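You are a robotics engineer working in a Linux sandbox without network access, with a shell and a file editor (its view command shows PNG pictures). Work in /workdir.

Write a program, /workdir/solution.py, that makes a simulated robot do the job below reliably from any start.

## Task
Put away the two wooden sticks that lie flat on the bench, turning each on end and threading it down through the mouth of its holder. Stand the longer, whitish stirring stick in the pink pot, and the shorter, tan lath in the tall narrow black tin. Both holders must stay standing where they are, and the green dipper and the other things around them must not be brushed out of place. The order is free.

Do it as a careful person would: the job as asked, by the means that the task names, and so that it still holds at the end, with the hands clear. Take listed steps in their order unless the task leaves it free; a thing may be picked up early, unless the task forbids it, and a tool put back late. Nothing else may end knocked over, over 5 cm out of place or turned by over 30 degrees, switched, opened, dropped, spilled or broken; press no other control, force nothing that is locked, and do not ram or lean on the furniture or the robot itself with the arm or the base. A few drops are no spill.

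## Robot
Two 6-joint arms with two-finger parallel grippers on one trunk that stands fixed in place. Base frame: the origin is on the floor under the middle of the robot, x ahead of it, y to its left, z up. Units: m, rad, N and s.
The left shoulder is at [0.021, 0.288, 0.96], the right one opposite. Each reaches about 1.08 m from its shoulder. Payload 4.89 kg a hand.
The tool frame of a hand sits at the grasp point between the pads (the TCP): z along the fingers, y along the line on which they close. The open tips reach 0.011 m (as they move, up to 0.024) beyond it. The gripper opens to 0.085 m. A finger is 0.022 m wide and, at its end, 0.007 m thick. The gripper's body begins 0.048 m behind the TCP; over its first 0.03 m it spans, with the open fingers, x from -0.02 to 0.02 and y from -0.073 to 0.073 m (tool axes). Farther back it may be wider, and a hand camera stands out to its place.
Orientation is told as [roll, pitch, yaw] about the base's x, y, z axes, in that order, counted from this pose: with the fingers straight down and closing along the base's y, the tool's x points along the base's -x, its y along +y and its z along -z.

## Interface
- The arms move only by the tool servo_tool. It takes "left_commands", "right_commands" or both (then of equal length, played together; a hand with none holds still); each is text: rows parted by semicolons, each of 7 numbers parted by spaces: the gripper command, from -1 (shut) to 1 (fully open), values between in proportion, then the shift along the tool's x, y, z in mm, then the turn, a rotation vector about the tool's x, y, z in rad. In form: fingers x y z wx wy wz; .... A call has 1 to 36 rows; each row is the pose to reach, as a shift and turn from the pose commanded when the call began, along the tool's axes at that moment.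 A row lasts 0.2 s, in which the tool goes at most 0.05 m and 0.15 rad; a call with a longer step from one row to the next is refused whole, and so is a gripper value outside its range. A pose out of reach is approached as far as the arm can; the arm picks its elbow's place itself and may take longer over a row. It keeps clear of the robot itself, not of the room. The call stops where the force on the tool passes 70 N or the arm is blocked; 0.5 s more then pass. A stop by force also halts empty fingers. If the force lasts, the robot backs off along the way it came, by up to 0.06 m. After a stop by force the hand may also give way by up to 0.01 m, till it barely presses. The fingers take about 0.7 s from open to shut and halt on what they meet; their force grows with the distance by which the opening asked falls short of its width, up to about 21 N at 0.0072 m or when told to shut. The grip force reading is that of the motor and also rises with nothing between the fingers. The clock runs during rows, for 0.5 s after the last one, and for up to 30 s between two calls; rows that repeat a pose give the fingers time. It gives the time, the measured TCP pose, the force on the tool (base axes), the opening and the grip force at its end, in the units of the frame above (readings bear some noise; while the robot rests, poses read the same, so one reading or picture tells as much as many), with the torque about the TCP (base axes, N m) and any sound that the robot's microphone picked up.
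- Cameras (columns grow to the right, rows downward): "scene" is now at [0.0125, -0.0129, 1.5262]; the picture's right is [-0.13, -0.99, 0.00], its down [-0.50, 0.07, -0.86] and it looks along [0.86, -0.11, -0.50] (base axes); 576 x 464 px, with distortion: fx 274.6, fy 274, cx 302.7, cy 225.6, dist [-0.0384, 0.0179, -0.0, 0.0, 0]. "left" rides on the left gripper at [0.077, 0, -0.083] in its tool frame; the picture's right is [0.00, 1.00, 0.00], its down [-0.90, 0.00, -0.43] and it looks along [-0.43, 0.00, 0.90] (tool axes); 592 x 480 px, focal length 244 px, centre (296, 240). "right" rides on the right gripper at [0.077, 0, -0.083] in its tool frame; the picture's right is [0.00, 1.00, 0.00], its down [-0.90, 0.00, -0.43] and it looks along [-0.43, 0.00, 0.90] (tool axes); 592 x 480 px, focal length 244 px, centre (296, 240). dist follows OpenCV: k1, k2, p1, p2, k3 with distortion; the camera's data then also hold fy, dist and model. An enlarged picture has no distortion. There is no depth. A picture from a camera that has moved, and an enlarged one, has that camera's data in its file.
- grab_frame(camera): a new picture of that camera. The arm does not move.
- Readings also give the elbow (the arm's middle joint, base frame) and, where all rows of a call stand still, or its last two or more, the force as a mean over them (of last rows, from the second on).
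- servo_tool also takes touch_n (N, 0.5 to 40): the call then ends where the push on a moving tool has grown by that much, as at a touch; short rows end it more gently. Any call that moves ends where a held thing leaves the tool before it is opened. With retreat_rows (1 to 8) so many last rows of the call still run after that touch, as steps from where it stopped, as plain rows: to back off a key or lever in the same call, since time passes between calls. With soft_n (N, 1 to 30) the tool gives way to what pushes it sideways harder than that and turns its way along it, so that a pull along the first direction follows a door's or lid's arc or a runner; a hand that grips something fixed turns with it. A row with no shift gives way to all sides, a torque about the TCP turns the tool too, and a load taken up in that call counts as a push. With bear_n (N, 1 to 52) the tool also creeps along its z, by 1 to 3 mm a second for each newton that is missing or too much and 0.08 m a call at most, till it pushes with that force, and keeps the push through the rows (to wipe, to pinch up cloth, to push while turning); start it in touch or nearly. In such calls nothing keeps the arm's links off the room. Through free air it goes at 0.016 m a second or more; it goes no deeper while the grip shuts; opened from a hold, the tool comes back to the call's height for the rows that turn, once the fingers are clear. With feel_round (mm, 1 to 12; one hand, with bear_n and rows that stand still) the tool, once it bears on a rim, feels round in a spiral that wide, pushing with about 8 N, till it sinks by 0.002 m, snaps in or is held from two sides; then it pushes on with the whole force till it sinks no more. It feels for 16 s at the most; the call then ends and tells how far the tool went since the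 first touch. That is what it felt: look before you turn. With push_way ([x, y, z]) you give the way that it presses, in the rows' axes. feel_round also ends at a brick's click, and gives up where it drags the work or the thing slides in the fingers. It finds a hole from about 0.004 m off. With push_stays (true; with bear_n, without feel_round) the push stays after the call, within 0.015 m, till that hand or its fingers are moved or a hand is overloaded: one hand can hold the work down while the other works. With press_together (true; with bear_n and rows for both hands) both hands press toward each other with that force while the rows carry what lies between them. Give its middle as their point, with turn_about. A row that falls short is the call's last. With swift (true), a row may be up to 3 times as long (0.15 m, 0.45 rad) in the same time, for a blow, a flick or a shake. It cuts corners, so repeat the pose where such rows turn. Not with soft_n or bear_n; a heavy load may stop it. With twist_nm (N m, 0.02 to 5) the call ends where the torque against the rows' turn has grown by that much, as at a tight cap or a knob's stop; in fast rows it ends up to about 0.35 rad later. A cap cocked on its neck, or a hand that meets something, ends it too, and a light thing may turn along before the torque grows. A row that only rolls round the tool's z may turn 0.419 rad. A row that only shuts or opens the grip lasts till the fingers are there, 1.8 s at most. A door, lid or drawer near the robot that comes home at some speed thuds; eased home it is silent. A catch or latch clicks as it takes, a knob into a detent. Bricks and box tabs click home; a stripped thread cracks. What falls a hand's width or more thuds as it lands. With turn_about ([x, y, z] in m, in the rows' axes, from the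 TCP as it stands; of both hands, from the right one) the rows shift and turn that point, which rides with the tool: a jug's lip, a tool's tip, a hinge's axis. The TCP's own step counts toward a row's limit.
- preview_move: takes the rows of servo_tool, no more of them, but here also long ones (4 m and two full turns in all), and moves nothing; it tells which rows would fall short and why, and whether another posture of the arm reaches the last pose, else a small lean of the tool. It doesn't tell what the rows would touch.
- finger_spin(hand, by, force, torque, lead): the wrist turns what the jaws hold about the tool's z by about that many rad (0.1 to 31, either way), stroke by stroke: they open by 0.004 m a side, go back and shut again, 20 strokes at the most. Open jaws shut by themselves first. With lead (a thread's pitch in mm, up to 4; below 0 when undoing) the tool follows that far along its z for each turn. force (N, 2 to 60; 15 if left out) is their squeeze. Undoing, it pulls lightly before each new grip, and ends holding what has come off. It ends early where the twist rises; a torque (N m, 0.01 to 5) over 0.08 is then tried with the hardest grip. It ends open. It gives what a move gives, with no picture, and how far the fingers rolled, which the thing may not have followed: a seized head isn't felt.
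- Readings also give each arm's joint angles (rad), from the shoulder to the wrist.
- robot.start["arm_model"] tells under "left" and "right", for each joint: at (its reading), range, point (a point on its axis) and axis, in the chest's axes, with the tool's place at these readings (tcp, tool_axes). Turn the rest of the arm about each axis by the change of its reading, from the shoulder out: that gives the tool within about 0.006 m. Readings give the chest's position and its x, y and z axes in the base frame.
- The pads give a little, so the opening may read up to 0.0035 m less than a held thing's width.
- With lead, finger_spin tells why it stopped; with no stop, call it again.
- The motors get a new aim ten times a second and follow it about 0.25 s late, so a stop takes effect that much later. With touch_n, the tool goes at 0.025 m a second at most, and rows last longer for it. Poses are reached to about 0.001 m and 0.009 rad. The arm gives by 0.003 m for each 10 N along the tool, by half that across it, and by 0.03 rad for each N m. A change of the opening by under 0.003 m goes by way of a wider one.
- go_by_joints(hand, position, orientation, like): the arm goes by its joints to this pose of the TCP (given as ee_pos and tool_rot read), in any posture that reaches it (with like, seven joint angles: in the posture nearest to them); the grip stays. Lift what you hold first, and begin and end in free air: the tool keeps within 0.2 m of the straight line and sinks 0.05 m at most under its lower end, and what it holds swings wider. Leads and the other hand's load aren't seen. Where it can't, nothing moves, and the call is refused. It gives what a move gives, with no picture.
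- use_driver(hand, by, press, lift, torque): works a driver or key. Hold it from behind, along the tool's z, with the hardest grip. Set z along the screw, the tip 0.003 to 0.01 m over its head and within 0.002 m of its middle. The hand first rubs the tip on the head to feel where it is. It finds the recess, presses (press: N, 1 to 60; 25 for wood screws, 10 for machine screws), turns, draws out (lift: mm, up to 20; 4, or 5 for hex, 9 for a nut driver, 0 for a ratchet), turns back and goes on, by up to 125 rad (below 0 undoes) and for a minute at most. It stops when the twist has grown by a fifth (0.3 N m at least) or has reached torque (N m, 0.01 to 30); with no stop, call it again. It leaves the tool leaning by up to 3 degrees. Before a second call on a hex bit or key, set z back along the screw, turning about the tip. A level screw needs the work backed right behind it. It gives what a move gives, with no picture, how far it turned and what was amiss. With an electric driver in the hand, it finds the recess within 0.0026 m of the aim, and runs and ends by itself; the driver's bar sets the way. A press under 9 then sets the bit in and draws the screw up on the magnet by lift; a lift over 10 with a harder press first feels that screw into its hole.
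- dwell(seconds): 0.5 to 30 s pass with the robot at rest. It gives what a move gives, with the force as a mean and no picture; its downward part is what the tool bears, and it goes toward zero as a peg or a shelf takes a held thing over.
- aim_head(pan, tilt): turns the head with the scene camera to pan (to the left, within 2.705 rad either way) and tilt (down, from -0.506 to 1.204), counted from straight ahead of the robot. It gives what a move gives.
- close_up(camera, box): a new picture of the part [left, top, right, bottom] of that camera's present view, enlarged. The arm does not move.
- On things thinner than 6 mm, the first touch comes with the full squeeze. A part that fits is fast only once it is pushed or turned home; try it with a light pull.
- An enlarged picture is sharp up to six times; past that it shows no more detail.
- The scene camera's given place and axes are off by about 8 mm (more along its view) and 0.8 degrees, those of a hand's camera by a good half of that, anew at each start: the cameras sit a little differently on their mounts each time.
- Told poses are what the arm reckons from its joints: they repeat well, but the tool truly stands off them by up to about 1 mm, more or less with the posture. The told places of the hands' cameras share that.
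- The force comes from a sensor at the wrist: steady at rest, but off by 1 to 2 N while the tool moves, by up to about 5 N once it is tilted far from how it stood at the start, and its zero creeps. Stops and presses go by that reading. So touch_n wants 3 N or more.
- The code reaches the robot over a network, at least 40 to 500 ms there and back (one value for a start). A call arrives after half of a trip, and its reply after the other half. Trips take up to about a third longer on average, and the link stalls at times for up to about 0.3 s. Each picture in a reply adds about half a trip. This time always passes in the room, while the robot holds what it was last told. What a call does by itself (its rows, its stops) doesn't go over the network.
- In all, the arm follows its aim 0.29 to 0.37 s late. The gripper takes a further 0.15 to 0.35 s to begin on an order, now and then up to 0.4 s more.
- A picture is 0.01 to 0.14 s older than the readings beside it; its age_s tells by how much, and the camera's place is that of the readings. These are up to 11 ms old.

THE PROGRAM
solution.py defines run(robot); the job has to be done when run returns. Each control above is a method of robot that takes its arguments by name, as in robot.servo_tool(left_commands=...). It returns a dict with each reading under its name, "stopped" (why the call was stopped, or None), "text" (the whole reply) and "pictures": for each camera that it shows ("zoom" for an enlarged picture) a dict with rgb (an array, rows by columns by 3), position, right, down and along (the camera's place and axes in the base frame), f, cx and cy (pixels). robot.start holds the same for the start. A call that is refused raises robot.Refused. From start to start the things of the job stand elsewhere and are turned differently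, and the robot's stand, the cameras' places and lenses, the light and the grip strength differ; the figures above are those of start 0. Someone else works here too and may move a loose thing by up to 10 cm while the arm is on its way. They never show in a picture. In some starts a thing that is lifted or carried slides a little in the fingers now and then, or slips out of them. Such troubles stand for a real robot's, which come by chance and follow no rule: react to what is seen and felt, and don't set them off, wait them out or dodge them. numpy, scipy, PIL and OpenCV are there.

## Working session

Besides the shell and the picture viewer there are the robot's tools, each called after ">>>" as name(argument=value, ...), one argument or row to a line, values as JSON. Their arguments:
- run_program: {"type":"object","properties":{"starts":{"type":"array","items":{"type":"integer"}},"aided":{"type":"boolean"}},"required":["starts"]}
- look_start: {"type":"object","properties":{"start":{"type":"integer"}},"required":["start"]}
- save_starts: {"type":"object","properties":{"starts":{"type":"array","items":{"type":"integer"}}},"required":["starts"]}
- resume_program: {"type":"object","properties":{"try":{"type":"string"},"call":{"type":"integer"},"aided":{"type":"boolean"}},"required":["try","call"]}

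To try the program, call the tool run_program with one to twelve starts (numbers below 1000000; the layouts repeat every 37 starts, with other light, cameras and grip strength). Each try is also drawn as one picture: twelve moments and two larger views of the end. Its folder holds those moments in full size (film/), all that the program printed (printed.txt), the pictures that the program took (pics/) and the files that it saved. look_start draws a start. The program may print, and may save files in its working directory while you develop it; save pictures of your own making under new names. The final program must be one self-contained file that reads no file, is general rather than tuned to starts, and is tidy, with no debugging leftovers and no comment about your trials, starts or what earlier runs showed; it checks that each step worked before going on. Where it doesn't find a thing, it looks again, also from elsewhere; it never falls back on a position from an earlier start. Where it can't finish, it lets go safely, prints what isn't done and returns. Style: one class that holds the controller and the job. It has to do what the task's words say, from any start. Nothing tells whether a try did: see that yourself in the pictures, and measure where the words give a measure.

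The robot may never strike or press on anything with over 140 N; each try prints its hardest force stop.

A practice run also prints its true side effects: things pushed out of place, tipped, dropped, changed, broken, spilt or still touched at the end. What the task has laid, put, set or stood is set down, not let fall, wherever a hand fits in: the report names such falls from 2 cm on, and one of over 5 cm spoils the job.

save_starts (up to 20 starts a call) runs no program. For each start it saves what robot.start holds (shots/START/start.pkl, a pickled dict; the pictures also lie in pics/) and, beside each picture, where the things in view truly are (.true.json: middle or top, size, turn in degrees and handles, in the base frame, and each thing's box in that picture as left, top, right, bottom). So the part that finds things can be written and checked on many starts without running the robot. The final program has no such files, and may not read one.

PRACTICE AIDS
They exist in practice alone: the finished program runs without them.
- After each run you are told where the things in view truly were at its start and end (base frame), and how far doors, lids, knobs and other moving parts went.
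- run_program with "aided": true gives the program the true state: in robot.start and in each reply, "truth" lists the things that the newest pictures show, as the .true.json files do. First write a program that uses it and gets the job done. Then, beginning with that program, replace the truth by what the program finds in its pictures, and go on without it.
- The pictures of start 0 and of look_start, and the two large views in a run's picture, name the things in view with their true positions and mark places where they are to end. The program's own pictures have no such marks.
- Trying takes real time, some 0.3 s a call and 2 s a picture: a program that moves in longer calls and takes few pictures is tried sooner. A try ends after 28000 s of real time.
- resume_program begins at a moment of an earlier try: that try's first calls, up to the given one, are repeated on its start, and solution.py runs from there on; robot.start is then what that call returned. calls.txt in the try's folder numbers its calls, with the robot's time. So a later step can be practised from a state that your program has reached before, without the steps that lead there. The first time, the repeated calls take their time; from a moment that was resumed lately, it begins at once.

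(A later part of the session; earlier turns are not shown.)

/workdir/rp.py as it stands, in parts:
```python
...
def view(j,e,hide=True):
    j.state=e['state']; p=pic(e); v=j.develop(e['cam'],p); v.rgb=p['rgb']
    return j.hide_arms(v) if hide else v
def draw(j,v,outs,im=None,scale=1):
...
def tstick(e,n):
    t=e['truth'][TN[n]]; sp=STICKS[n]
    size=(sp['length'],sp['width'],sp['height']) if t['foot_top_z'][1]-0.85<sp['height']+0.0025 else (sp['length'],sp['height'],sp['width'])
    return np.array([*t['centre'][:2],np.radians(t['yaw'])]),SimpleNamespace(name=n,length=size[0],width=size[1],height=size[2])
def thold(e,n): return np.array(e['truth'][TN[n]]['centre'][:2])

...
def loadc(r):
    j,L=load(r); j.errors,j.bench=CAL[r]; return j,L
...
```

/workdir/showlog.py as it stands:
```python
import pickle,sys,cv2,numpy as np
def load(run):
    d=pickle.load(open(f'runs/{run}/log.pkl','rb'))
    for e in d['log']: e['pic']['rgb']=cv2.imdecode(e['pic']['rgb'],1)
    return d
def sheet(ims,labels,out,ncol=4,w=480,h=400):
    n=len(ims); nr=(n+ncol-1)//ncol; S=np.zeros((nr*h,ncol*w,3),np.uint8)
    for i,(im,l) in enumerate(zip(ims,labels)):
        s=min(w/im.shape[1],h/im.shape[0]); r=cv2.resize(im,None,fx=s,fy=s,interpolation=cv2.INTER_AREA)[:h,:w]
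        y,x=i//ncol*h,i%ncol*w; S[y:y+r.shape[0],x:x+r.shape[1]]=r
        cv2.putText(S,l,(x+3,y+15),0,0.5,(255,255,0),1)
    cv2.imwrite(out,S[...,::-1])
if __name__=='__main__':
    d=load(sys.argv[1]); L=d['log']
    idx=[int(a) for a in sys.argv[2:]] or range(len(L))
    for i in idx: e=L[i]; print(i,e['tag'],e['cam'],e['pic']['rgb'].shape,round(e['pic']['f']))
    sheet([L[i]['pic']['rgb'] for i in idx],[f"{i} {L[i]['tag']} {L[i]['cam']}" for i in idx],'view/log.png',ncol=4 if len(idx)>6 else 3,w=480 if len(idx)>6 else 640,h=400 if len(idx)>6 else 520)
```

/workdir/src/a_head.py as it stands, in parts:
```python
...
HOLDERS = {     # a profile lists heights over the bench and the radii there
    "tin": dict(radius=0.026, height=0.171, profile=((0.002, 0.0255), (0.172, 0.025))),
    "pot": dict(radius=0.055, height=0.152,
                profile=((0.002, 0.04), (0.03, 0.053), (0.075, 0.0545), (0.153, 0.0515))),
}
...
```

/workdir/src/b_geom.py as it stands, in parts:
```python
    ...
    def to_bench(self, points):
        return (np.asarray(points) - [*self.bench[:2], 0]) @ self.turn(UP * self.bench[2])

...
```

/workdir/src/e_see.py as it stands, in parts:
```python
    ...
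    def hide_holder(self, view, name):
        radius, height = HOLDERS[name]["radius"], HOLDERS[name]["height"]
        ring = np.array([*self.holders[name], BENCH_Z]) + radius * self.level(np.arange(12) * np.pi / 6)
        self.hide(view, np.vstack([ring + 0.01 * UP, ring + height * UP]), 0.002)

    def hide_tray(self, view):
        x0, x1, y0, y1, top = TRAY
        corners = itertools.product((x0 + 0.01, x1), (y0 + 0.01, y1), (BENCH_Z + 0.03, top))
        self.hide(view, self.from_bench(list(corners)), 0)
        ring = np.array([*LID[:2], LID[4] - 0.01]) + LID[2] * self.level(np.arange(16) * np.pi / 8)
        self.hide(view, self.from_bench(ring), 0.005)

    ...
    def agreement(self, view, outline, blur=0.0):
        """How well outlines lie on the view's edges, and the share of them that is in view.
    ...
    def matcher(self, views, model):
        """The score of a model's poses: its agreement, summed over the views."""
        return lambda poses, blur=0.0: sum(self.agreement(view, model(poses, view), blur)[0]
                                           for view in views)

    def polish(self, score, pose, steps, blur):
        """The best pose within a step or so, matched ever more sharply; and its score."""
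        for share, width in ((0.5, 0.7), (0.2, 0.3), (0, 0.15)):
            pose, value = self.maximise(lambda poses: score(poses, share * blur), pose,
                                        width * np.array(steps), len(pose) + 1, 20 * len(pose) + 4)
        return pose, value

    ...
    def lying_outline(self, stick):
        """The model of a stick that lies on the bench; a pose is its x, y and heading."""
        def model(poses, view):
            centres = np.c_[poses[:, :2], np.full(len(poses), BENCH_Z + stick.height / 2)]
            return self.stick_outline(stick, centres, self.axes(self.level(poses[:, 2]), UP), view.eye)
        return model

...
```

```bash
cd /workdir && cat src/e_see.py src/f_find.py
```

```text
    # ------------------------------------------------------------------ pictures

    def mount(self, camera):
        """The pose of what carries a camera: its hand, or the base for the head."""
        return self.pose(camera) if camera in HANDS else (np.zeros(3), np.eye(3))

    def pinhole(self, camera, picture):
        """A picture's camera as it is told, in the frame of its mount."""
        position, rotation = self.mount(camera)
        axes = np.column_stack([picture[name] for name in ("right", "down", "along")])
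        return SimpleNamespace(camera=camera, mount=(position, rotation), f=picture["f"],
                               told=((picture["position"] - position) @ rotation, rotation.T @ axes),
                               centre=np.array([picture["cx"], picture["cy"]]) - 0.5,
                               size=np.array(picture["rgb"].shape[1::-1]))

    def place(self, view, error=None):
        """Set a view's eye and axes, corrected for how its camera sits on the mount."""
        position, rotation = view.mount
        error = self.errors[view.camera] if error is None else error
        view.eye = position + (view.told[0] + error[..., :3]) @ rotation.T
        view.axes = rotation @ self.turn(error[..., 3:]) @ view.told[1]
        return view

    @staticmethod
    def project(view, points):
        """Pixels and depths of points."""
        seen = (np.asarray(points) - view.eye) @ view.axes
        depth = np.maximum(seen[..., 2:], 0.02)
        return view.centre + view.f * seen[..., :2] / depth, depth

    def look(self, camera, points=None, margin=0.03):
        """A new view from a camera, enlarged to the points if there are any."""
        lens = self.lenses[camera]
        low, high = np.zeros(2), lens.size
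        if points is not None:
            lens.mount = self.mount(camera)
            pixels, depth = self.project(self.place(lens), points)
            low = np.clip((pixels - margin * lens.f / depth).min(0), 0, lens.size - 80)
            high = np.clip((pixels + margin * lens.f / depth).max(0), low + 80, lens.size)
        reply = self.robot.close_up(camera=camera, box=[int(v) for v in (*low, *high)])
        return self.develop(camera, reply["pictures"]["zoom"])

    def develop(self, camera, picture):
        """A view with its map of edges: their strength and doubled direction at each pixel."""
        view = self.place(self.pinhole(camera, picture))
        view.colour = cv2.GaussianBlur(np.log(picture["rgb"] + np.float32(30)), (0, 0), 0.9)
        gx, gy = (cv2.Sobel(view.colour, -1, dx, 1 - dx, scale=0.125) for dx in (1, 0))
        xx, yy, xy = (gx * gx).sum(2), (gy * gy).sum(2), (gx * gy).sum(2)
        energy = (xx + yy) / 2 + cv2.GaussianBlur(xx + yy, (0, 0), 3) + FAINT_EDGE ** 2
        view.edges = np.dstack([(xx - yy) / energy, 2 * xy / energy, np.ones_like(energy)])
        view.blurred = {}
        return view

    def hide(self, view, centres, radii):
        """Blank out the part of a view that is covered by the hull of these balls."""
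        points = centres[:, None] + np.reshape(radii, (-1, 1, 1)) * self.unit(DIRECTIONS)
        pixels, depth = self.project(view, points.reshape(-1, 3))
        if (depth > 0.02).any():
            hull = cv2.convexHull(pixels[depth[:, 0] > 0.02].astype(np.int32))
            cv2.fillConvexPoly(view.edges, hull, (0, 0, 0))
            view.blurred = {}

    def hide_arms(self, view):
        for hand in HANDS:
            centres, radii, _ = self.balls(hand, self.joints(hand), self.opening(hand))
            position, rotation = self.pose(hand)
            x, y, z = ((centres - position) @ rotation).T
            for side in (1, -1):
                finger = (radii < 0.012) & (y * side > 0)
                self.hide(view, centres[finger], radii[finger])
            for i in np.flatnonzero((radii > 0.012) & (np.linalg.norm(centres - view.eye, axis=1) > 0.07)):
                self.hide(view, centres[i:i + 1], radii[i] + 0.003)
        return view

    def hide_holder(self, view, name):
        radius, height = HOLDERS[name]["radius"], HOLDERS[name]["height"]
        ring = np.array([*self.holders[name], BENCH_Z]) + radius * self.level(np.arange(12) * np.pi / 6)
        self.hide(view, np.vstack([ring + 0.01 * UP, ring + height * UP]), 0.002)

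    def hide_tray(self, view):
        x0, x1, y0, y1, top = TRAY
        corners = itertools.product((x0 + 0.01, x1), (y0 + 0.01, y1), (BENCH_Z + 0.03, top))
        self.hide(view, self.from_bench(list(corners)), 0)
        ring = np.array([*LID[:2], LID[4] - 0.01]) + LID[2] * self.level(np.arange(16) * np.pi / 8)
        self.hide(view, self.from_bench(ring), 0.005)

    # ------------------------------------------------------------------ matching

    @staticmethod
    def sample(image, pixels):
        return cv2.remap(image, pixels.astype(np.float32), None, cv2.INTER_LINEAR)

    def agreement(self, view, outline, blur=0.0):
        """How well outlines lie on the view's edges, and the share of them that is in view.

        An outline is a row of points, tangents and weights; blur widens the edges by about
        that many metres.
        """
        points, tangents, weights = outline
        seen = (points - view.eye[..., None, :]).astype(np.float32) @ view.axes.astype(np.float32)
        along = tangents.astype(np.float32) @ view.axes.astype(np.float32)
        depth = np.maximum(seen[..., 2:], 0.02)
        flat = seen[..., :2] / depth
        du, dv = np.moveaxis(along[..., :2] - flat * along[..., 2:], -1, 0)
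        sigma = round(blur * view.f / np.median(depth[::37]))
        if sigma not in view.blurred:
            view.blurred[sigma] = view.edges.copy()
            if sigma:
                view.blurred[sigma][..., :2] = (cv2.GaussianBlur(view.edges[..., :2], (0, 0), sigma)
                                                * np.hypot(1, sigma / 1.5))
        c, s, shown = np.moveaxis(self.sample(view.blurred[sigma], view.centre + view.f * flat), -1, 0)
        response = (c * (dv * dv - du * du) - 2 * s * du * dv) / (du * du + dv * dv + 1e-9)
        total = np.maximum(weights, 0).sum(-1) + 1e-9
        return (weights * response).sum(-1) / total, (np.maximum(weights, 0) * shown).sum(-1) / total

    def matcher(self, views, model):
        """The score of a model's poses: its agreement, summed over the views."""
        return lambda poses, blur=0.0: sum(self.agreement(view, model(poses, view), blur)[0]
                                           for view in views)

    def polish(self, score, pose, steps, blur):
        """The best pose within a step or so, matched ever more sharply; and its score."""
        for share, width in ((0.5, 0.7), (0.2, 0.3), (0, 0.15)):
            pose, value = self.maximise(lambda poses: score(poses, share * blur), pose,
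                                        width * np.array(steps), len(pose) + 1, 20 * len(pose) + 4)
        return pose, value

    def search(self, score, grid, steps, blur, keep=4):
        """The best distinct poses, starting from a grid: (pose, score), the best first."""
        values = np.concatenate([score(part, blur)
                                 for part in np.array_split(grid, len(grid) // 4000 + 1)])
        found = []
        for _ in range(keep):
            start = grid[np.argmax(values)]
            values[(np.abs(grid - start) < 2.5 * np.array(steps)).all(1)] = -np.inf
            found.append(self.polish(score, start, steps, blur))
        return sorted(found, key=lambda item: -item[1])

    @staticmethod
    def lattice(low, high, steps):
        spans = [np.arange(a, b + 1e-9, step) for a, b, step in zip(low, high, steps)]
        return np.stack(np.meshgrid(*spans, indexing="ij"), axis=-1).reshape(-1, len(spans))

    # ------------------------------------------------------------------ outlines

    def line_outline(self, lines):
        """Points and tangents along lines, each given as start, end and number of points."""
        return (np.vstack([np.linspace(start, end, count) for start, end, count in lines]),
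                np.vstack([[self.unit(np.subtract(end, start))] * count
                           for start, end, count in lines]))

    def pad_outline(self, view):
        """The edges of the open fingers' pads, as their own hand's camera sees them."""
        lines = [((x, side * y, z), (to_x, side * to_y, to_z), count)
                 for (x, y, z), (to_x, to_y, to_z), count in PAD_EDGES for side in (1, -1)]
        (points, tangents), (position, rotation) = self.line_outline(lines), view.mount
        return ((position + points @ rotation.T)[None], (tangents @ rotation.T)[None],
                np.ones(len(points)))

    def bench_outline(self, poses, view=None):
        """The edges of the bench, the tray and the lid; a pose is the corner's x, y and turn."""
        (x0, x1, y0, y1, top), low = TRAY, BENCH_Z - BENCH_THICKNESS
        points, tangents = self.line_outline([
            ((0, 0.02, BENCH_Z), (0, y1, BENCH_Z), 16), ((0, 0.02, low), (0, y1, low), 16),
            ((0.02, 0, BENCH_Z), (x1 - 0.03, 0, BENCH_Z), 20),
            ((x0, y0 + 0.01, BENCH_Z), (x0, y1 - 0.02, BENCH_Z), 16),
            ((x0 + 0.03, y0 + 0.0055, top), (x1 - 0.03, y0 + 0.0055, top), 10),
            ((x1 - 0.0025, y0 + 0.02, top), (x1 - 0.0025, y0 + 0.13, top), 5)])
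        angles = np.r_[np.linspace(0, 2 * np.pi, 24, endpoint=False), np.linspace(2.2, 4.1, 8)]
        rim = np.c_[np.tile(LID[:2], (32, 1)), np.repeat([LID[4], LID[3] + 0.0045], (24, 8))]
        points = np.vstack([points, rim + LID[2] * self.level(angles)])
        tangents = np.vstack([tangents, self.level(angles + np.pi / 2)])
        turn = self.turn(-UP * poses[:, 2:])
        return points @ turn + (poses * (1 - UP))[:, None], tangents @ turn, np.ones(len(points))

    def stick_outline(self, stick, centres, rotations, eye):
        """The silhouettes of a stick. Edges that run on past its ends count against them."""
        inset, rounding = STICKS[stick.name]["inset"], STICKS[stick.name]["rounding"]
        half = np.array([stick.length, stick.width, stick.height]) / 2 - inset
        seen = np.einsum("mi,mij->mj", eye - centres, rotations)
        facing = np.where(np.abs(seen) > half, np.sign(seen), 0)
        past = half[0] + rounding + np.array([0.008, 0.016])
        spots = (np.r_[np.linspace(-0.97, 0.97, 20) * half[0], past, -past],
                 np.array([-0.5, 0.5]) * half[1], np.array([-0.5, 0.5]) * half[2])
        worths = (np.repeat([1.0, -1.0], (20, 4)), np.full(2, 2.0), np.full(2, 1.0))
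        points, tangents, weights = [], [], []
        for a, side in itertools.product(range(3), (1, -1)):
            line, b, c = np.eye(3)[a], (a + 1) % 3, (a + 2) % 3
            corner = np.zeros_like(centres)
            corner[:, b] = np.where(facing[:, c] != 0, side * facing[:, c], facing[:, b])
            corner[:, c] = np.where(facing[:, b] != 0, -side * facing[:, b], facing[:, c])
            edge = corner * half + side * rounding * self.unit(np.cross(seen - corner * half, line))
            points.append(edge[:, None] + spots[a][:, None] * line)
            tangents.append(np.broadcast_to(line, points[-1].shape))
            weights.append(facing[:, [b, c]].any(1)[:, None] * worths[a])
        turn = np.swapaxes(rotations, 1, 2)
        return (centres[:, None] + np.hstack(points) @ turn, np.hstack(tangents) @ turn,
                np.hstack(weights))

    def lying_outline(self, stick):
        """The model of a stick that lies on the bench; a pose is its x, y and heading."""
        def model(poses, view):
            centres = np.c_[poses[:, :2], np.full(len(poses), BENCH_Z + stick.height / 2)]
            return self.stick_outline(stick, centres, self.axes(self.level(poses[:, 2]), UP), view.eye)
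        return model

    def holder_outline(self, name):
        """The model of a standing holder, its rim and its sides; its pose is x and y."""
        z, r = np.array(HOLDERS[name]["profile"]).T
        heights = np.linspace(z[0], z[-1], 18)[1:-1]
        radii = np.interp(heights, z, r)
        slopes = (np.interp(heights + 0.003, z, r) - np.interp(heights - 0.003, z, r)) / 0.006
        ring = np.linspace(-np.pi, np.pi, 24, endpoint=False)
        front = np.linspace(-1.1, 1.1, 9)

        def model(poses, view):
            base = np.c_[poses, np.full(len(poses), BENCH_Z)][:, None]
            eye = view.eye - base
            facing = np.arctan2(eye[..., 1], eye[..., 0])
            cosine = (radii + slopes * (eye[..., 2] - heights)) / np.hypot(eye[..., 0], eye[..., 1])
            parts = []
            for side in (1, -1):
                out = self.level(facing + side * np.arccos(np.clip(cosine, -1, 1)))
                parts.append((out * radii[:, None] + UP * heights[:, None],
                              out * slopes[:, None] + UP, np.abs(cosine) < 1))
            for angles, end in ((facing + ring, -1), (facing + front, 0)):
                parts.append((self.level(angles) * r[end] + UP * z[end],
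                              self.level(angles + np.pi / 2), np.ones_like(angles)))
            points, tangents, weights = (np.hstack(part) for part in zip(*parts))
            return base + points, tangents, weights
        return model

    def calibrate(self, camera, sights, blur):
        """Find how a camera sits on its mount, from (view, outline) pairs of known things."""
        spread = np.repeat(MOUNT_ERRORS["hand" if camera in HANDS else "head"], 3)

        def score(errors, blur):
            return (sum(self.agreement(self.place(view, errors), outline, blur)[0]
                        for view, outline in sights) - 0.004 * ((errors / spread) ** 2).sum(1))

        grid = self.errors[camera] + 1.2 * spread * self.rng.normal(size=(12000, 6))
        grid[0] = self.errors[camera]
        self.errors[camera], value = self.search(score, grid, 0.6 * spread, blur, 3)[0]
        for view, _ in sights:
            self.place(view)
        return value

    def adjust(self, views):
        """Fit the bench's place and the hands' cameras to all these views together."""
        spread = np.tile(np.repeat(MOUNT_ERRORS["hand"], 3), 2)

        def score(poses, blur):
            errors, bench = dict(zip(HANDS, (poses[:, 3:9], poses[:, 9:]))), self.bench_outline(poses[:, :3])
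            total = -0.004 * ((poses[:, 3:] / spread) ** 2).sum(1)
            for view in views:
                self.place(view, errors[view.camera])
                total += self.agreement(view, bench, blur)[0] + self.agreement(view, self.pad_outline(view), blur / 6)[0]
            return total

        pose = np.concatenate([self.bench, *(self.errors[hand] for hand in HANDS)])
        for blur, width in ((0.003, 1), (0, 0.4)):
            pose, value = self.maximise(lambda poses: score(poses, blur), pose, width * np.r_[0.002, 0.002, 0.003, ([0.0004] * 3 + [0.003] * 3) * 2], 18, 240)
        self.bench, self.errors["right"], self.errors["left"] = np.split(pose, (3, 9))
        for view in views:
            self.place(view)
        return value

    # ------------------------------------------------------------------ finding things

    def bench_places(self, step, margin):
        """A grid over the bench's top, without what is within margin of the furniture."""
        flat = self.lattice((0, 0), (BENCH_DEPTH, 0.95), (step, step))
        points = self.from_bench(np.c_[flat, np.full(len(flat), BENCH_Z + 0.01)])
        return points[self.distances(points)["furniture"] > margin, :2]

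    def find_holder(self, views, name, reach=np.inf):
        """The best place for a holder, within reach of where it was, and its score."""
        grid = self.bench_places(0.007, 0.8 * HOLDERS[name]["radius"])
        if name in self.holders:
            grid = grid[np.linalg.norm(grid - self.holders[name], axis=1) < reach]
        score = self.matcher(views, self.holder_outline(name))
        return self.search(score, grid, (0.007, 0.007), 0.004, 3)

    def lying_matches(self, views, name, grid, steps, blur, keep):
        """The likeliest ways in which a stick lies, on its broad or its narrow side."""
        spec, found = STICKS[name], []
        broad, narrow = (SimpleNamespace(name=name, length=spec["length"], width=spec[a], height=spec[b])
                         for a, b in (("width", "height"), ("height", "width")))
        score = self.matcher(views, self.lying_outline(narrow))
        for pose, value in self.search(self.matcher(views, self.lying_outline(broad)), grid, steps, blur, keep):
            other, other_value = self.polish(score, pose, np.array(steps) / 2, blur / 2)
            shape = broad
            if other_value > 1.05 * value:
                shape, pose, value = narrow, other, other_value
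            found.append(SimpleNamespace(**vars(shape), pose=pose, value=value, axis=self.level(pose[2]),
                                         centre=np.array([*pose[:2], BENCH_Z + shape.height / 2])))
        return sorted(found, key=lambda stick: -stick.value)

    def find_lying(self, views, names):
        """The sticks of these names, each matched to a different thing on the bench."""
        steps = (0.01, 0.01, 0.07)
        places, headings = self.bench_places(steps[0], 0), np.arange(0, np.pi, steps[2])
        grid = np.c_[np.repeat(places, len(headings), axis=0), np.tile(headings, len(places))]
        ends = self.level(grid[:, 2]) * 0.09 * np.array([-1, 1])[:, None, None]
        ends += np.c_[grid[:, :2], np.full(len(grid), BENCH_Z + 0.01)]
        grid = grid[self.distances(ends)["furniture"].min(0) > -0.005]
        options = [self.lying_matches(views, name, grid, steps, 0.005, 8) for name in names]

        def worth(sticks):
            same = any(np.linalg.norm(np.cross(a.centre - b.centre, a.axis)) < 0.012
                       and abs(a.axis @ b.axis) > 0.98 and np.linalg.norm(a.centre - b.centre) < 0.18
                       for a, b in itertools.combinations(sticks, 2))
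            return max(s.value for s in sticks) if same else sum(s.value for s in sticks)

        return max(itertools.product(*options), key=worth)
```

```bash
cd /workdir && cat src/z_aided.py rp.py t4.py t5.py t5r.py
```

```text
    # ---------------- truth-aided stand-in, for practice only
    TN={'lath':'wooden lath','stirring stick':'stirring stick','tin':'tall tin','pot':'pink pot'}
    def note(self,r):
        for t in r.get('truth',[]):
            if 'centre' in t: self.truth[t['name']]=t
    def shot(self,cam,points,tag,margin=0.02):
        if cam=='scene': p=self.headpic; pos=p['position']; A=np.stack([p['right'],p['down'],p['along']],1)
        else:
            p=self.robot.start['pictures'][cam]; tp,R=self.pose(cam); pos=tp+R@CAMERA_PLACE; A=R@np.array([[0,-0.903,-0.43],[1,0,0],[0,-0.43,0.903]])
        H,W=p['rgb'].shape[:2]
        if points is None: r=self.robot.grab_frame(camera=cam); pic=r['pictures'][cam]
        else:
            X=(np.array(points)-pos)@A; z=np.maximum(X[:,2],0.03); uv=X[:,:2]/z[:,None]*p['f']+[p['cx'],p['cy']]; m=(margin*p['f']/z)[:,None]
            lo=np.clip((uv-m).min(0),0,[W-60,H-60]); hi=np.clip((uv+m).max(0),lo+60,[W,H])
            r=self.robot.close_up(camera=cam,box=[int(v) for v in (*lo,*hi)]); pic=r['pictures']['zoom']
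        self.note(r)
        self.log.append(dict(tag=tag,cam=cam,pic={**pic,'rgb':cv2.imencode('.png',pic['rgb'])[1]},truth=dict(self.truth),state={k:v for k,v in self.state.items() if k not in('pictures','text','truth')},load=self.load and vars(self.load).copy(),standing=set(self.standing)))
        return pic
    def true_stick(self,n):
        t=self.truth[self.TN[n]]; sp=STICKS[n]
        if abs(t['centre'][2]-0.859)>0.008 or (t['tilt']>5 and abs(t['tilt']-90)>5): print('ODD',t); return None
        w,h=(sp['width'],sp['height']) if t['foot_top_z'][1]-0.85<sp['height']+0.002 else (sp['height'],sp['width'])
        return SimpleNamespace(name=n,length=sp['length'],width=w,height=h,centre=np.array([*t['centre'][:2],0.85+h/2]),axis=self.level(np.radians(t['yaw'])))
    def survey(self):
        for h in HANDS: self.park(h)
        B=self.from_bench
        self.shot('scene',B([(x,y,z) for x in (0,0.5) for y in (0,0.85) for z in (0.85,1.0)]),'survey')
        self.shot('right',B([(x,y,0.85) for x in (0,0.5) for y in (0,0.75)]),'survey')
        self.shot('left',B([(x,y,z) for x in (0,0.2) for y in (0.2,0.85) for z in (0.85,1.02)]),'survey')
        for n in HOLDERS: self.holders[n]=np.array(self.truth[self.TN[n]]['centre'][:2])
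        self.lying={n:self.true_stick(n) for n in STICKS if n not in self.standing}
        self.lying={n:s for n,s in self.lying.items() if s}
    def close(self,hand,st,tag):
        self.shot(hand,None,tag+':'+st.name); new=self.true_stick(st.name)
        if new is None or np.linalg.norm(new.centre-st.centre)>0.004: raise Setback(f'moved at {tag} {self.state["time_s"]} {st.centre} {new and new.centre}')
    def report(self,tag):
        self.note(self.state); t=self.truth[self.TN[self.load.name]]; p,R=self.pose(self.load.hand); L=self.load
        print(tag,self.state['time_s'],'w',self.opening(L.hand),'centre err (tool)',np.round(R.T@(t['centre']-p)-L.top-L.axis*L.length/2,4),'tilt',t['tilt'],'yaw',t['yaw'],'z',t['foot_top_z'],self.state['stopped'])
    def put_away(self,n):
        st=self.lying[n]; holds=self.workable_holds(st); g=self.plan_grasp(st,holds)
        if g is None:
            k=self.plan_drag(st,holds)
            if k is None: raise Setback('no way')
            print('drag',k.hand,k.along,k.pull,k.way); h=k.hand
            self.fingers(h,0); self.travel(h,k.q); self.close(h,st,'prehook')
            self.slide(h,k.above,k.rotation); s=self.slide(h,k.position,k.rotation,step=0.004,touch_n=4)
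            p=self.pose(h)[0]-(0.0015*UP if s else 0); print(' down',s,p-k.position)
            print(' pull',self.slide(h,p+k.pull,k.rotation,step=0.006,touch_n=15)); self.slide(h,k.above+k.pull+0.01*UP)
            self.shot(h,None,'posthook:'+n); e=self.dragged(st,k.along,k.pull); new=self.true_stick(n); print(' expected',e.centre,e.axis,'got',new and (new.centre,new.axis))
            return
        h=g.hand; print('grasp',n,h,np.round(g.way,3),round(g.gap,3))
        self.fingers(h,g.opening); self.travel(h,g.q); self.close(h,st,'pre')
        s=self.slide(h,g.position,g.rotation,step=0.005,touch_n=4); print(' down',s,self.pose(h)[0]-g.position)
        self.close(h,st,'at')
        self.fingers(h,0); self.load=g.load; del self.lying[n]; self.report('shut')
        self.slide(h,g.position+LIFT*UP,step=0.008); self.report('lift'); self.shot(h,None,'held:'+n)
        if self.opening(h)<0.01: raise Setback('empty')
        hn=STICKS[n]['holder']
        for it in range(3):
            th=self.plan_threading(self.load)
            try: self.travel(h,th.q)
            finally: self.report('hover'); self.shot(h,None,'held:'+n)
            mouth=np.array([*self.holders[hn],0.85+HOLDERS[hn]['height']])
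            for c in ('scene',HANDS[h=='right']): self.shot(c,[mouth-0.12*UP,mouth+0.2*UP],'hover:'+n,0.07)
            new=np.array(self.truth[self.TN[hn]]['centre'][:2]); moved=np.linalg.norm(new-self.holders[hn]); self.holders[hn]=new
            if moved<0.003: break
            print('holder moved',moved,self.state['time_s'])
        if self.opening(h)<0.01: raise Setback('empty')
        p,R=self.pose(h); t=self.truth[self.TN[n]]; L=self.load
        if np.linalg.norm(R.T@(t['centre']-p)-L.top-L.axis*L.length/2)>0.012: print('LARGE SLIP')
        off=np.r_[self.holders[hn]-t['centre'][:2],0]; R=self.links(h,th.q).rotation
        self.slide(h,p+off,R); p=p+off
        s=self.slide(h,p-(HOVER+0.02)*UP,R,step=0.005,touch_n=4); self.report('in')
        for c in ('scene',HANDS[h=='right']): self.shot(c,[mouth-0.12*UP,mouth+0.2*UP],'in:'+n,0.07)
        low=p-(HOVER+HOLDERS[hn]['height']-HOLDER_FLOOR)*UP
        s=self.slide(h,low+0.015*UP,R,step=0.005,touch_n=4); self.report('low')
        s=self.slide(h,low-0.01*UP,R,step=0.002,touch_n=4); self.report('floor'); print(' floor at',self.pose(h)[0]-low)
        self.fingers(h,L.width+RELEASE); self.report('open'); self.load=None
        self.slide(h,self.pose(h)[0]-0.07*R[:,2]); self.standing.add(n)
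    def run(self):
        import pickle
        self.events=[]; self.truth={}; self.log=[]; self.note(self.robot.start)
        try:
            for h in HANDS: self.raise_hand(h)
            self.shot2=None; self.headpic=self.robot.start['pictures']['scene']
            self.shot('scene',None,'wide'); H,W=self.headpic['rgb'].shape[:2]
            r=self.robot.close_up(camera='scene',box=[0,0,W,H]); pic=r['pictures']['zoom']
            self.log.append(dict(self.log[-1],tag='widez',pic={**pic,'rgb':cv2.imencode('.png',pic['rgb'])[1]}))
            for h in HANDS: self.shot(h,[self.pose(h)[0]+self.pose(h)[1]@[x,y,z] for x in (-0.011,0.011) for y in (-0.05,0.05) for z in (-0.027,0.011)],'fingers',0.01)
            d=self.truth['green dipper']; a=np.radians(d['yaw']-122); c=np.array(d['centre'])+self.turn(UP*a)@[0.675-0.952,-0.577+0.028,0]; self.bench=np.array([c[0],c[1],a])
            v=self.from_bench([0.15,0.45,0.92])-self.head
            self.state=self.robot.aim_head(pan=float(np.arctan2(v[1],v[0])),tilt=float(np.arctan2(-v[2],np.hypot(*v[:2]))))
            self.headpic=self.shot('scene',None,'aimed'); self.head=self.headpic['position']
            for att in range(7):
                try:
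                    self.survey()
                    todo=[n for n in STICKS if n in self.lying]
                    if not todo: break
                    self.put_away(todo[0])
                except Setback as e:
                    print('SETBACK',e); self.events.append(str(e)[:40])
                    for h in HANDS:
                        p,R=self.pose(h)
                        if p[2]<0.93: self.fingers(h,0.05); self.slide(h,p-0.06*R[:,2])
                    self.load=None
            print(' '*1500)
            print('SUM',self.events,[(self.truth[self.TN[n]]['tilt'],self.truth[self.TN[n]]['foot_top_z']) for n in STICKS])
        finally:
            pickle.dump(dict(log=self.log,start={k:v for k,v in self.robot.start.items() if k!='pictures'},cams={c:{**p,'rgb':p['rgb'].shape} for c,p in self.robot.start['pictures'].items()},bench=self.bench),open('log.pkl','wb'))


def run(robot):
    StickJob(robot).run()
import pickle,numpy as np,types,time,sys,glob,cv2
from showlog import sheet
np.set_printoptions(precision=4,suppress=True,linewidth=200)
import os
exec(''.join(open('/workdir/src/'+f).read() for f in sorted(os.listdir('/workdir/src')) if f[0]<'x'))
TN={'lath':'wooden lath','stirring stick':'stirring stick','tin':'tall tin','pot':'pink pot'}
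RUNS=sorted(r[5:] for r in glob.glob('runs/0*') if os.path.exists(r+'/log.pkl') and int(r[5:8])<=10)
def load(run):
    d=pickle.load(open(f'runs/{run}/log.pkl','rb'))
    st=dict(d['start']); st['pictures']={c:{**p,'rgb':np.zeros(p['rgb'],np.uint8)} for c,p in d['cams'].items()}
    j=StickJob(types.SimpleNamespace(start=st)); j.bench=d['bench'].copy(); j.bench[:2]=j.from_bench([0.0025,-0.0015,0])[:2]; j.truebench=j.bench.copy()
    return j,d['log']
def pic(e): return {**e['pic'],'rgb':cv2.imdecode(e['pic']['rgb'],1)}
def view(j,e,hide=True):
    j.state=e['state']; p=pic(e); v=j.develop(e['cam'],p); v.rgb=p['rgb']
    return j.hide_arms(v) if hide else v
def draw(j,v,outs,im=None,scale=1):
    if im is None:
        im=(v.rgb*(0.6+0.4*v.edges[...,2:])).astype(np.uint8)
        if scale!=1: im=cv2.resize(im,None,fx=scale,fy=scale,interpolation=cv2.INTER_CUBIC)
    for (P,T,W) in outs:
        px=(j.project(v,P[0])[0]+0.5)*scale-0.5
        for p,w in zip(px,np.broadcast_to(W,P.shape[:2])[0]):
            if w!=0 and np.abs(p).max()<5000: cv2.circle(im,tuple(int(round(c*16)) for c in p),16,(255,0,0) if w>0 else (0,0,255),-1,cv2.LINE_AA,4)
    return im
def tstick(e,n):
    t=e['truth'][TN[n]]; sp=STICKS[n]
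    size=(sp['length'],sp['width'],sp['height']) if t['foot_top_z'][1]-0.85<sp['height']+0.0025 else (sp['length'],sp['height'],sp['width'])
    return np.array([*t['centre'][:2],np.radians(t['yaw'])]),SimpleNamespace(name=n,length=size[0],width=size[1],height=size[2])
def thold(e,n): return np.array(e['truth'][TN[n]]['centre'][:2])

CAL=pickle.load(open('calib.pkl','rb')) if os.path.exists('calib.pkl') else {}
def loadc(r):
    j,L=load(r); j.errors,j.bench=CAL[r]; return j,L
def derr(p,t):
    a=t[2]; d=p[:2]-t[:2]; return np.array([d@[np.cos(a),np.sin(a)],d@[-np.sin(a),np.cos(a)],np.degrees((p[2]-a+np.pi/2)%np.pi-np.pi/2)/1000])*1000
import rp
from rp import *
rp.PRIOR,rp.PADW,rp.ROUNDS=[float(a) for a in sys.argv[1:3]]+[int(sys.argv[3])]
D={};A=[];B=[];T=[]
for r in RUNS:
    j,L=load(r); j.bench=j.bench+j.rng.normal(size=3)*0.01
    F={e['cam']:view(j,e,False) for e in L if e['tag']=='fingers'}
    for h in HANDS: j.calibrate(h,[(F[h],j.pad_outline(F[h]))],0.0012)
    V={e['cam']:view(j,e,False) for e in [e for e in L if e['tag']=='survey'][:3]}
    steps=(0.008,0.008,0.016); grid=j.bench+j.lattice((-0.056,-0.056,-0.064),(0.056,0.056,0.064),steps)
    j.bench,s=j.search(j.matcher([F[h] for h in HANDS],j.bench_outline),grid,steps,0.005,2)[0]
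    A.append(j.bench-j.truebench); t0=time.time()
    j.adjust([F[h] for h in HANDS]+[V[h] for h in HANDS]); T.append(time.time()-t0); B.append(j.bench-j.truebench)
    j.calibrate("scene",[(V["scene"],j.bench_outline(j.bench[None]))],0.004)
    D[r]=(dict(j.errors),j.bench)
for X in (A,B): X=np.array(X)*1000; print('mean',X.mean(0).round(1),'std',X.std(0).round(1),'max',np.abs(X).max(0).round(1))
print(np.mean(T),[(np.mean([d[0][c] for d in D.values()],0)*1000).round(1) for c in ('right','left','scene')])
pickle.dump(D,open('calib.pkl','wb'))
from rp import *
out=[]
for r in RUNS[int(sys.argv[1])::2]:
    j,L=loadc(r); S=[e for e in L if e['tag']=='survey']
    for k in range(0,len(S),3):
        E=S[k:k+3]; V=[view(j,e) for e in E]; e=E[-1]; j.holders={}; rec=dict(run=r,k=k)
        for n in ('pot','tin'):
            f=j.find_holder(V,n); j.holders[n]=f[0][0]; rec[n]=(f[0][1],np.linalg.norm(f[0][0]-thold(e,n))*1000)
        for v in V:
            for n in HOLDERS: j.hide_holder(v,n)
            j.hide_tray(v)
        for st in j.find_lying(V,list(STICKS)):
            n=st.name; t,sh=tstick(e,n); z=e['truth'][TN[n]]['foot_top_z']
            per=np.array([j.agreement(v,j.lying_outline(st)(st.pose[None],v)) for v in V])[...,0]
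            rec[n]=dict(there=z[0]>0.84 and z[1]<0.9,value=st.value,err=derr(st.pose,t),side=st.width==sh.width,per=per)
        out.append(rec)
pickle.dump(out,open(f'out{sys.argv[1]}.pkl','wb'))
import pickle,numpy as np
np.set_printoptions(precision=2,suppress=True,linewidth=200)
O=pickle.load(open('out0.pkl','rb'))+pickle.load(open('out1.pkl','rb'))
for n in ('pot','tin'): A=np.array([r[n] for r in O]); print(n,'score min',np.sort(A[:,0])[:4],'err max',np.sort(A[:,1])[-4:])
for n in ('lath','stirring stick'):
    T=[r for r in O if r[n]['there']]; F=[r for r in O if not r[n]['there']]
    print(n,len(T),'true values',np.sort([r[n]['value'] for r in T])[:6],'junk',np.sort([r[n]['value'] for r in F])[-6:])
    print('  best view true',np.sort([r[n]['per'][:,0].max() for r in T])[:6],'junk',np.sort([r[n]['per'][:,0].max() for r in F])[-6:])
    print('  err rms',np.sqrt(np.mean([r[n]['err']**2 for r in T],0)))
    for r in T:
        if np.abs(r[n]['err']).max()>3.5 or not r[n]['side']: print('   ',r['run'],r['k'],r[n]['err'],r[n]['side'],r[n]['per'].T.ravel())
```

View /workdir/start0/pics/000_scene.png

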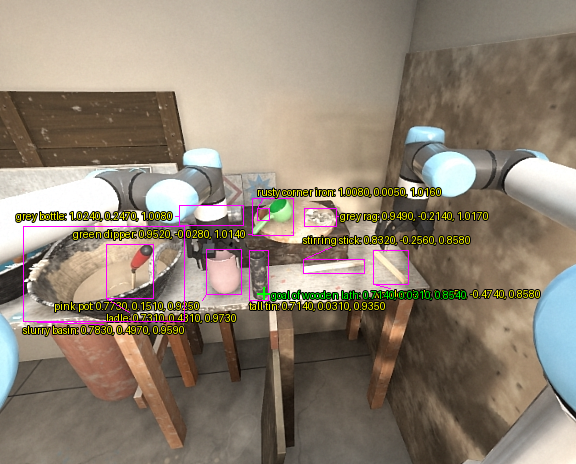

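```bash
cd /workdir && cat showlog.py sl.py t_plan.py t3.py; python3 t5r.py; ls runs; ls runs/009_start617
```

```text
import pickle,sys,cv2,numpy as np
def load(run):
    d=pickle.load(open(f'runs/{run}/log.pkl','rb'))
    for e in d['log']: e['pic']['rgb']=cv2.imdecode(e['pic']['rgb'],1)
    return d
def sheet(ims,labels,out,ncol=4,w=480,h=400):
    n=len(ims); nr=(n+ncol-1)//ncol; S=np.zeros((nr*h,ncol*w,3),np.uint8)
    for i,(im,l) in enumerate(zip(ims,labels)):
        s=min(w/im.shape[1],h/im.shape[0]); r=cv2.resize(im,None,fx=s,fy=s,interpolation=cv2.INTER_AREA)[:h,:w]
        y,x=i//ncol*h,i%ncol*w; S[y:y+r.shape[0],x:x+r.shape[1]]=r
        cv2.putText(S,l,(x+3,y+15),0,0.5,(255,255,0),1)
    cv2.imwrite(out,S[...,::-1])
if __name__=='__main__':
    d=load(sys.argv[1]); L=d['log']
    idx=[int(a) for a in sys.argv[2:]] or range(len(L))
    for i in idx: e=L[i]; print(i,e['tag'],e['cam'],e['pic']['rgb'].shape,round(e['pic']['f']))
    sheet([L[i]['pic']['rgb'] for i in idx],[f"{i} {L[i]['tag']} {L[i]['cam']}" for i in idx],'view/log.png',ncol=4 if len(idx)>6 else 3,w=480 if len(idx)>6 else 640,h=400 if len(idx)>6 else 520)
import sys,glob
from showlog import *
pat,tag,cam=sys.argv[1:4]; ims=[];lab=[]
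for r in sorted(glob.glob('runs/'+pat)):
    d=load(r[5:])
    for i,e in enumerate(d['log']):
        if e['tag'].startswith(tag) and e['cam'] in cam.split(','): ims.append(e['pic']['rgb']); lab.append(f"{r[14:]} {i} {e['tag'][:10]} {e['cam']}"); 
        if len(sys.argv)>4 and ims and lab[-1].startswith(r[14:]+' '): break
sheet(ims,lab,'view/log.png',ncol=4,w=480,h=390)
import pickle,numpy as np,types,time,sys
from common import *
exec(''.join(open('src/'+f).read() for f in ('a_head.py','b_geom.py','c_plan.py')))
NAMES={'lath':'wooden lath','stirring stick':'stirring stick','tin':'tall tin','pot':'pink pot'}
def setq(j,h,q,w=0.0852):
    L=j.links(h,q); j.state=dict(j.state)
    j.state[h+'_joint angles']=list(np.insert(q,2,0)); j.state[h+'_ee_pos']=list(L.position)
    j.state[h+'_tool_rot']=list(Rotation.from_matrix(L.rotation*[-1,1,-1]).as_euler('xyz')); j.state[h+'_gripper_width']=w
def load(s):
    d=pickle.load(open(f'shots/{s}/start.pkl','rb')); th=truth(s); R,t,a=room_of(th)
    j=StickJob(types.SimpleNamespace(start=d)); c=R@[0.6775,-0.5785,0]+t; j.bench=np.array([c[0],c[1],a])
    for n in HOLDERS: j.holders[n]=np.array(th[NAMES[n]]['centre'][:2])
    for n,sp in STICKS.items():
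        t=th[NAMES[n]]
        j.lying[n]=SimpleNamespace(name=n,length=sp['length'],width=sp['width'],height=sp['height'],centre=np.array([*t['centre'][:2],0.85+sp['height']/2]),axis=j.level(np.radians(t['yaw'])))
    return j
PARK={'right':((0.15,0.3,0.85),(-0.1,0.3,1.33)),'left':((0.1,0.6,0.92),(-0.1,0.95,1.33))}
def sim(j,tag,routes=True):
    parks={}
    for h in HANDS:
        p,R=j.pose(h); q=j.joints(h).copy(); q[1:]=[-0.15,1.15,1.0,1.57,q[0]]; setq(j,h,q)
    for h in HANDS:
        q=j.plan_viewpoint(h,*j.from_bench(PARK[h])); parks[h]=q; setq(j,h,q)
    o=f'{tag} '; ok=True
    for n in STICKS:
        t0=time.time(); st=j.lying[n]; holds=j.workable_holds(st); g=j.plan_grasp(st,holds)
        if g is None:
            k=j.plan_drag(st,holds)
            if k is None: o+=f'| {n[:4]} FAIL holds={len(holds)} {np.round(j.to_bench(st.centre)[:2],3)} {np.degrees(np.arctan2(st.axis[1],st.axis[0])-j.bench[2]):.0f}'; ok=False; continue
            o+=f'| DRAG {k.hand[0]} s={k.along:.2f} D={np.linalg.norm(k.pull):.3f} {k.way} gap{k.gap*1000:.0f}'
            setq(j,k.hand,parks[k.hand],0)
            if routes and j.plan_route(k.hand,k.q) is None: o+=' NOROUTE'; ok=False
            st=j.lying[n]=j.dragged(st,k.along,k.pull); g=j.plan_grasp(st,holds)
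        w=g.way
        o+=f'| {n[:4]} {g.hand[0]} s{w[0]*1000:.0f} t{np.degrees(w[1]):.0f} r{np.degrees(w[3]):.0f} y{np.degrees(w[4]):.0f} gap{g.gap*1000:.0f} q6={g.q[5]:.1f}'
        setq(j,g.hand,parks[g.hand],g.opening)
        if routes and j.plan_route(g.hand,g.q) is None: o+=' NOROUTE1'; ok=False
        del j.lying[n]
        setq(j,g.hand,j.joints_for(g.hand,g.position+LIFT*UP,g.rotation),st.width)
        th=j.plan_threading(g.load)
        if th is None: o+=' NOTHREAD'; ok=False; continue
        z=j.links(g.hand,th.q).rotation[:,2]
        o+=f' az{np.degrees(np.arctan2(z[1],z[0])-j.bench[2]):.0f} gap{th.gap*1000:.0f}'
        if routes:
            j.load=g.load; r=j.plan_route(g.hand,th.q); j.load=None
            if r is None: o+=' NOROUTE2'; ok=False
            else: o+=f' rgap{j.clearance(g.hand,r,st.width,g.load).min()*1000:.0f}'
        o+=f' {time.time()-t0:.0f}s '
        j.standing.add(n); setq(j,g.hand,parks[g.hand])
    print(o,flush=True); return ok
if __name__=='__main__':
    for s in range(37): sim(load(s),f'{s:2d}')
from rp import *
D={}
for r in RUNS:
    j,L=load(r); t0=time.time()
    e=[e for e in L if e['tag'].startswith('wide')][-1]; v=view(j,e)
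    steps=(0.02,0.02,0.04); grid=j.lattice((0.5,-0.5,-1.0),(1.1,0.5,1.0),steps)
    grid[:,:2]-=(j.turn(UP*grid[:,2:])@[0.2,0.45,0])[:,:2]
    f=j.search(j.matcher([v],j.bench_outline),grid,steps,0.012,8)
    oth=[x for x in f if np.abs(x[0]-f[0][0]).max()>0.03]+[(0,0)]
    o=f'{r[4:]:9s} {time.time()-t0:.1f}s coarse {f[0][1]:.2f}/{oth[0][1]:.2f} err {np.round((f[0][0]-j.truebench)*1000)}'; j.bench=f[0][0]
    pads={e['cam']:view(j,e,False) for e in L if e['tag']=='fingers'}; pads={h:(v,j.pad_outline(v)) for h,v in pads.items()}
    o+=' pads'
    for h in HANDS: o+=f' {j.calibrate(h,[pads[h]],0.0012):.2f}'
    V={e['cam']:view(j,e) for e in [e for e in L if e['tag']=='survey'][:3]}
    steps=(0.006,0.006,0.012); grid=j.bench+j.lattice((-0.036,-0.036,-0.06),(0.036,0.036,0.06),steps)
    j.bench,s=j.search(j.matcher([V[h] for h in HANDS],j.bench_outline),grid,steps,0.004,2)[0]
    o+=f' fine {s:.2f} {np.round((j.bench-j.truebench)*1000,1)}'
    out=j.bench_outline(j.bench[None])
    for h in HANDS: o+=f' {j.calibrate(h,[pads[h],(V[h],out)],0.0015):.2f}'
    o+=f' head {j.calibrate("scene",[(V["scene"],out)],0.004):.2f} {time.time()-t0:.1f}s'
    D[r]=(dict(j.errors),j.bench); print(o,flush=True)
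pickle.dump(D,open('calib.pkl','wb'))
pot score min [1.47 1.48 1.5  1.5 ] err max [2.37 2.46 2.54 2.57]
tin score min [1.72 1.73 1.77 1.77] err max [2.13 2.19 2.36 2.5 ]
lath 46 true values [1.67 1.9  1.91 2.06 2.07 2.1 ] junk [1.44 1.46 1.46 1.47 2.33 2.34]
  best view true [0.73 0.73 0.77 0.82 0.85 0.88] junk [0.59 0.6  0.71 0.73 0.89 0.91]
  err rms [11.23 41.65 13.25]
    008_start114 0 [ 1.62  0.27 -0.45] False [1.02 1.04 0.57 1.   1.   0.77]
    008_start266 0 [ 1.25 -0.34 -0.46] False [0.6  1.06 0.24 1.   1.   0.83]
    008_start266 3 [0.25 0.05 0.33] False [0.74 1.05 0.42 1.   1.   1.  ]
    008_start38 0 [-0.93  1.49  0.68] False [0.6  0.56 0.9  1.   1.   1.  ]
    008_start76 0 [ 2.19 -0.16 -0.39] False [0.61 0.73 0.32 1.   1.   0.7 ]
    008_start76 3 [3.42 1.01 0.41] False [0.93 0.9  0.3  1.   1.   0.63]
    009_start199 3 [1.31 0.47 0.38] False [0.94 1.04 0.55 1.   1.   1.  ]
    007_start9 0 [-0.67 -1.27  0.42] False [0.66 0.82 0.66 1.   1.   1.  ]
    007_start9 3 [  75.29 -282.41   89.83] True [0.62 0.89 0.81 1.   1.   1.  ]
    008_start161 0 [1.3  0.08 0.58] False [0.73 1.06 0.52 1.   1.   1.  ]
    008_start161 3 [-3.66  0.32  0.34] True [0.62 1.01 0.44 1.   1.   0.75]
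    008_start304 0 [-0.75 -1.42 -0.31] False [0.66 1.15 0.37 1.   1.   0.67]
    009_start389 0 [-1.23 -1.38 -0.03] False [0.94 1.13 0.62 1.   1.   1.  ]
    009_start465 0 [-2.36 -1.43 -0.13] False [0.96 1.   0.17 1.   1.   0.29]
    009_start617 0 [ 6.64 -1.1  -0.27] True [0.97 1.04 0.2  1.   1.   0.54]
stirring stick 85 true values [1.28 1.46 1.59 1.82 1.82 1.85] junk [1.23 1.23 1.24 1.27 1.3  1.3 ]
  best view true [0.48 0.54 0.59 0.64 0.65 0.69] junk [0.58 0.59 0.6  0.6  0.6  0.64]
  err rms [37.93  9.52  9.69]
    008_start76 6 [-174.4    61.91   -3.58] True [0.4  0.48 0.4  1.   1.   1.  ]
    007_start9 3 [-302.56  -56.91   89.24] True [0.5  0.59 0.51 1.   1.   1.  ]
    007_start9 6 [-6.43 23.86 -0.24] True [0.44 0.48 0.54 1.   1.   1.  ]
    008_start123 0 [-9.31 -0.16  0.41] False [0.89 0.81 0.93 1.   1.   1.  ]
    008_start123 3 [-6.97 -0.    0.39] False [0.88 0.86 0.88 1.   1.   1.  ]
    009_start313 0 [-0.3   1.77  0.21] False [0.9  0.77 0.86 1.   1.   1.  ]
    009_start313 3 [-0.48  1.76  0.17] False [0.9  0.82 0.87 1.   1.   1.  ]
    009_start313 6 [0.24 1.8  0.39] False [0.89 0.82 0.82 1.   1.   1.  ]
    009_start389 0 [ 4.38 -0.34 -0.02] True [0.8  0.76 0.95 1.   1.   1.  ]
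    009_start389 3 [ 3.9  -0.33  0.08] True [0.81 0.71 0.99 1.   1.   1.  ]
    009_start389 9 [-2.7  -0.77  0.2 ] False [0.81 0.92 0.42 1.   1.   1.  ]
    009_start617 3 [-1.67 -1.22 -0.04] False [0.55 1.03 0.31 1.   1.   0.54]
003_start0
004_start0
005_start14
006_start51
006_start88
007_start0
007_start9
008_start114
008_start123
008_start152
008_start161
008_start190
008_start228
008_start266
008_start304
008_start38
008_start47
008_start76
008_start85
009_start199
009_start237
009_start275
009_start313
009_start351
009_start389
009_start427
009_start465
009_start503
009_start541
009_start579
009_start617
calls.txt
film
film.png
log.pkl
pics
printed.txt
solution.py
```

```bash
cd /workdir && cat > t6.py <<'EOF'
from rp import *
ims=[];lab=[]
for r,k in (('007_start9',3),('008_start76',6)):
    j,L=loadc(r); S=[e for e in L if e['tag']=='survey']; E=S[k:k+3]; V=[view(j,e) for e in E]; e=E[-1]
    for n in HOLDERS: j.holders[n]=thold(e,n)
    for v in V:
        for n in HOLDERS: j.hide_holder(v,n)
        j.hide_tray(v)
    t,sh=tstick(e,'stirring stick'); m=j.lying_outline(sh)
    print(r,e['truth']['stirring stick'],j.to_bench([*t[:2],0]),[j.agreement(v,m(t[None],v)) for v in V],[j.agreement(v,m(t[None],v),0.005) for v in V])
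    print(j.polish(j.matcher(V,m),t,(0.01,0.01,0.07),0.005))
    for v in V: ims.append(draw(j,v,[m(t[None],v)])); lab.append(r)
sheet(ims,lab,'view/a.png',ncol=3,w=640,h=520)
EOF
python3 t6.py
```

```text
007_start9 {'name': 'stirring stick', 'centre': [0.653, 0.345, 0.858], 'size': [0.25, 0.026, 0.017], 'yaw': 142.0, 'tilt': 0, 'foot_top_z': [0.85, 0.867]} [0.0278 0.4098 0.    ] [(array([0.5549]), array([1.])), (array([0.6073]), array([1.])), (array([0.6883]), array([1.]))] [(array([0.8451]), array([1.])), (array([0.8963]), array([1.])), (array([0.8841]), array([1.]))]
(array([0.6527, 0.3471, 2.473 ]), np.float64(2.2105270825167755))
008_start76 {'name': 'stirring stick', 'centre': [0.737, -0.366, 0.858], 'size': [0.25, 0.026, 0.017], 'yaw': 94.0, 'tilt': 0, 'foot_top_z': [0.85, 0.867]} [0.06   0.3126 0.    ] [(array([0.6246]), array([1.])), (array([0.6548]), array([1.])), (array([0.7872]), array([1.]))] [(array([0.8925]), array([1.])), (array([0.8932]), array([1.])), (array([0.8764]), array([1.]))]
(array([ 0.7381, -0.3653,  1.6295]), np.float64(2.2627776972514355))
```

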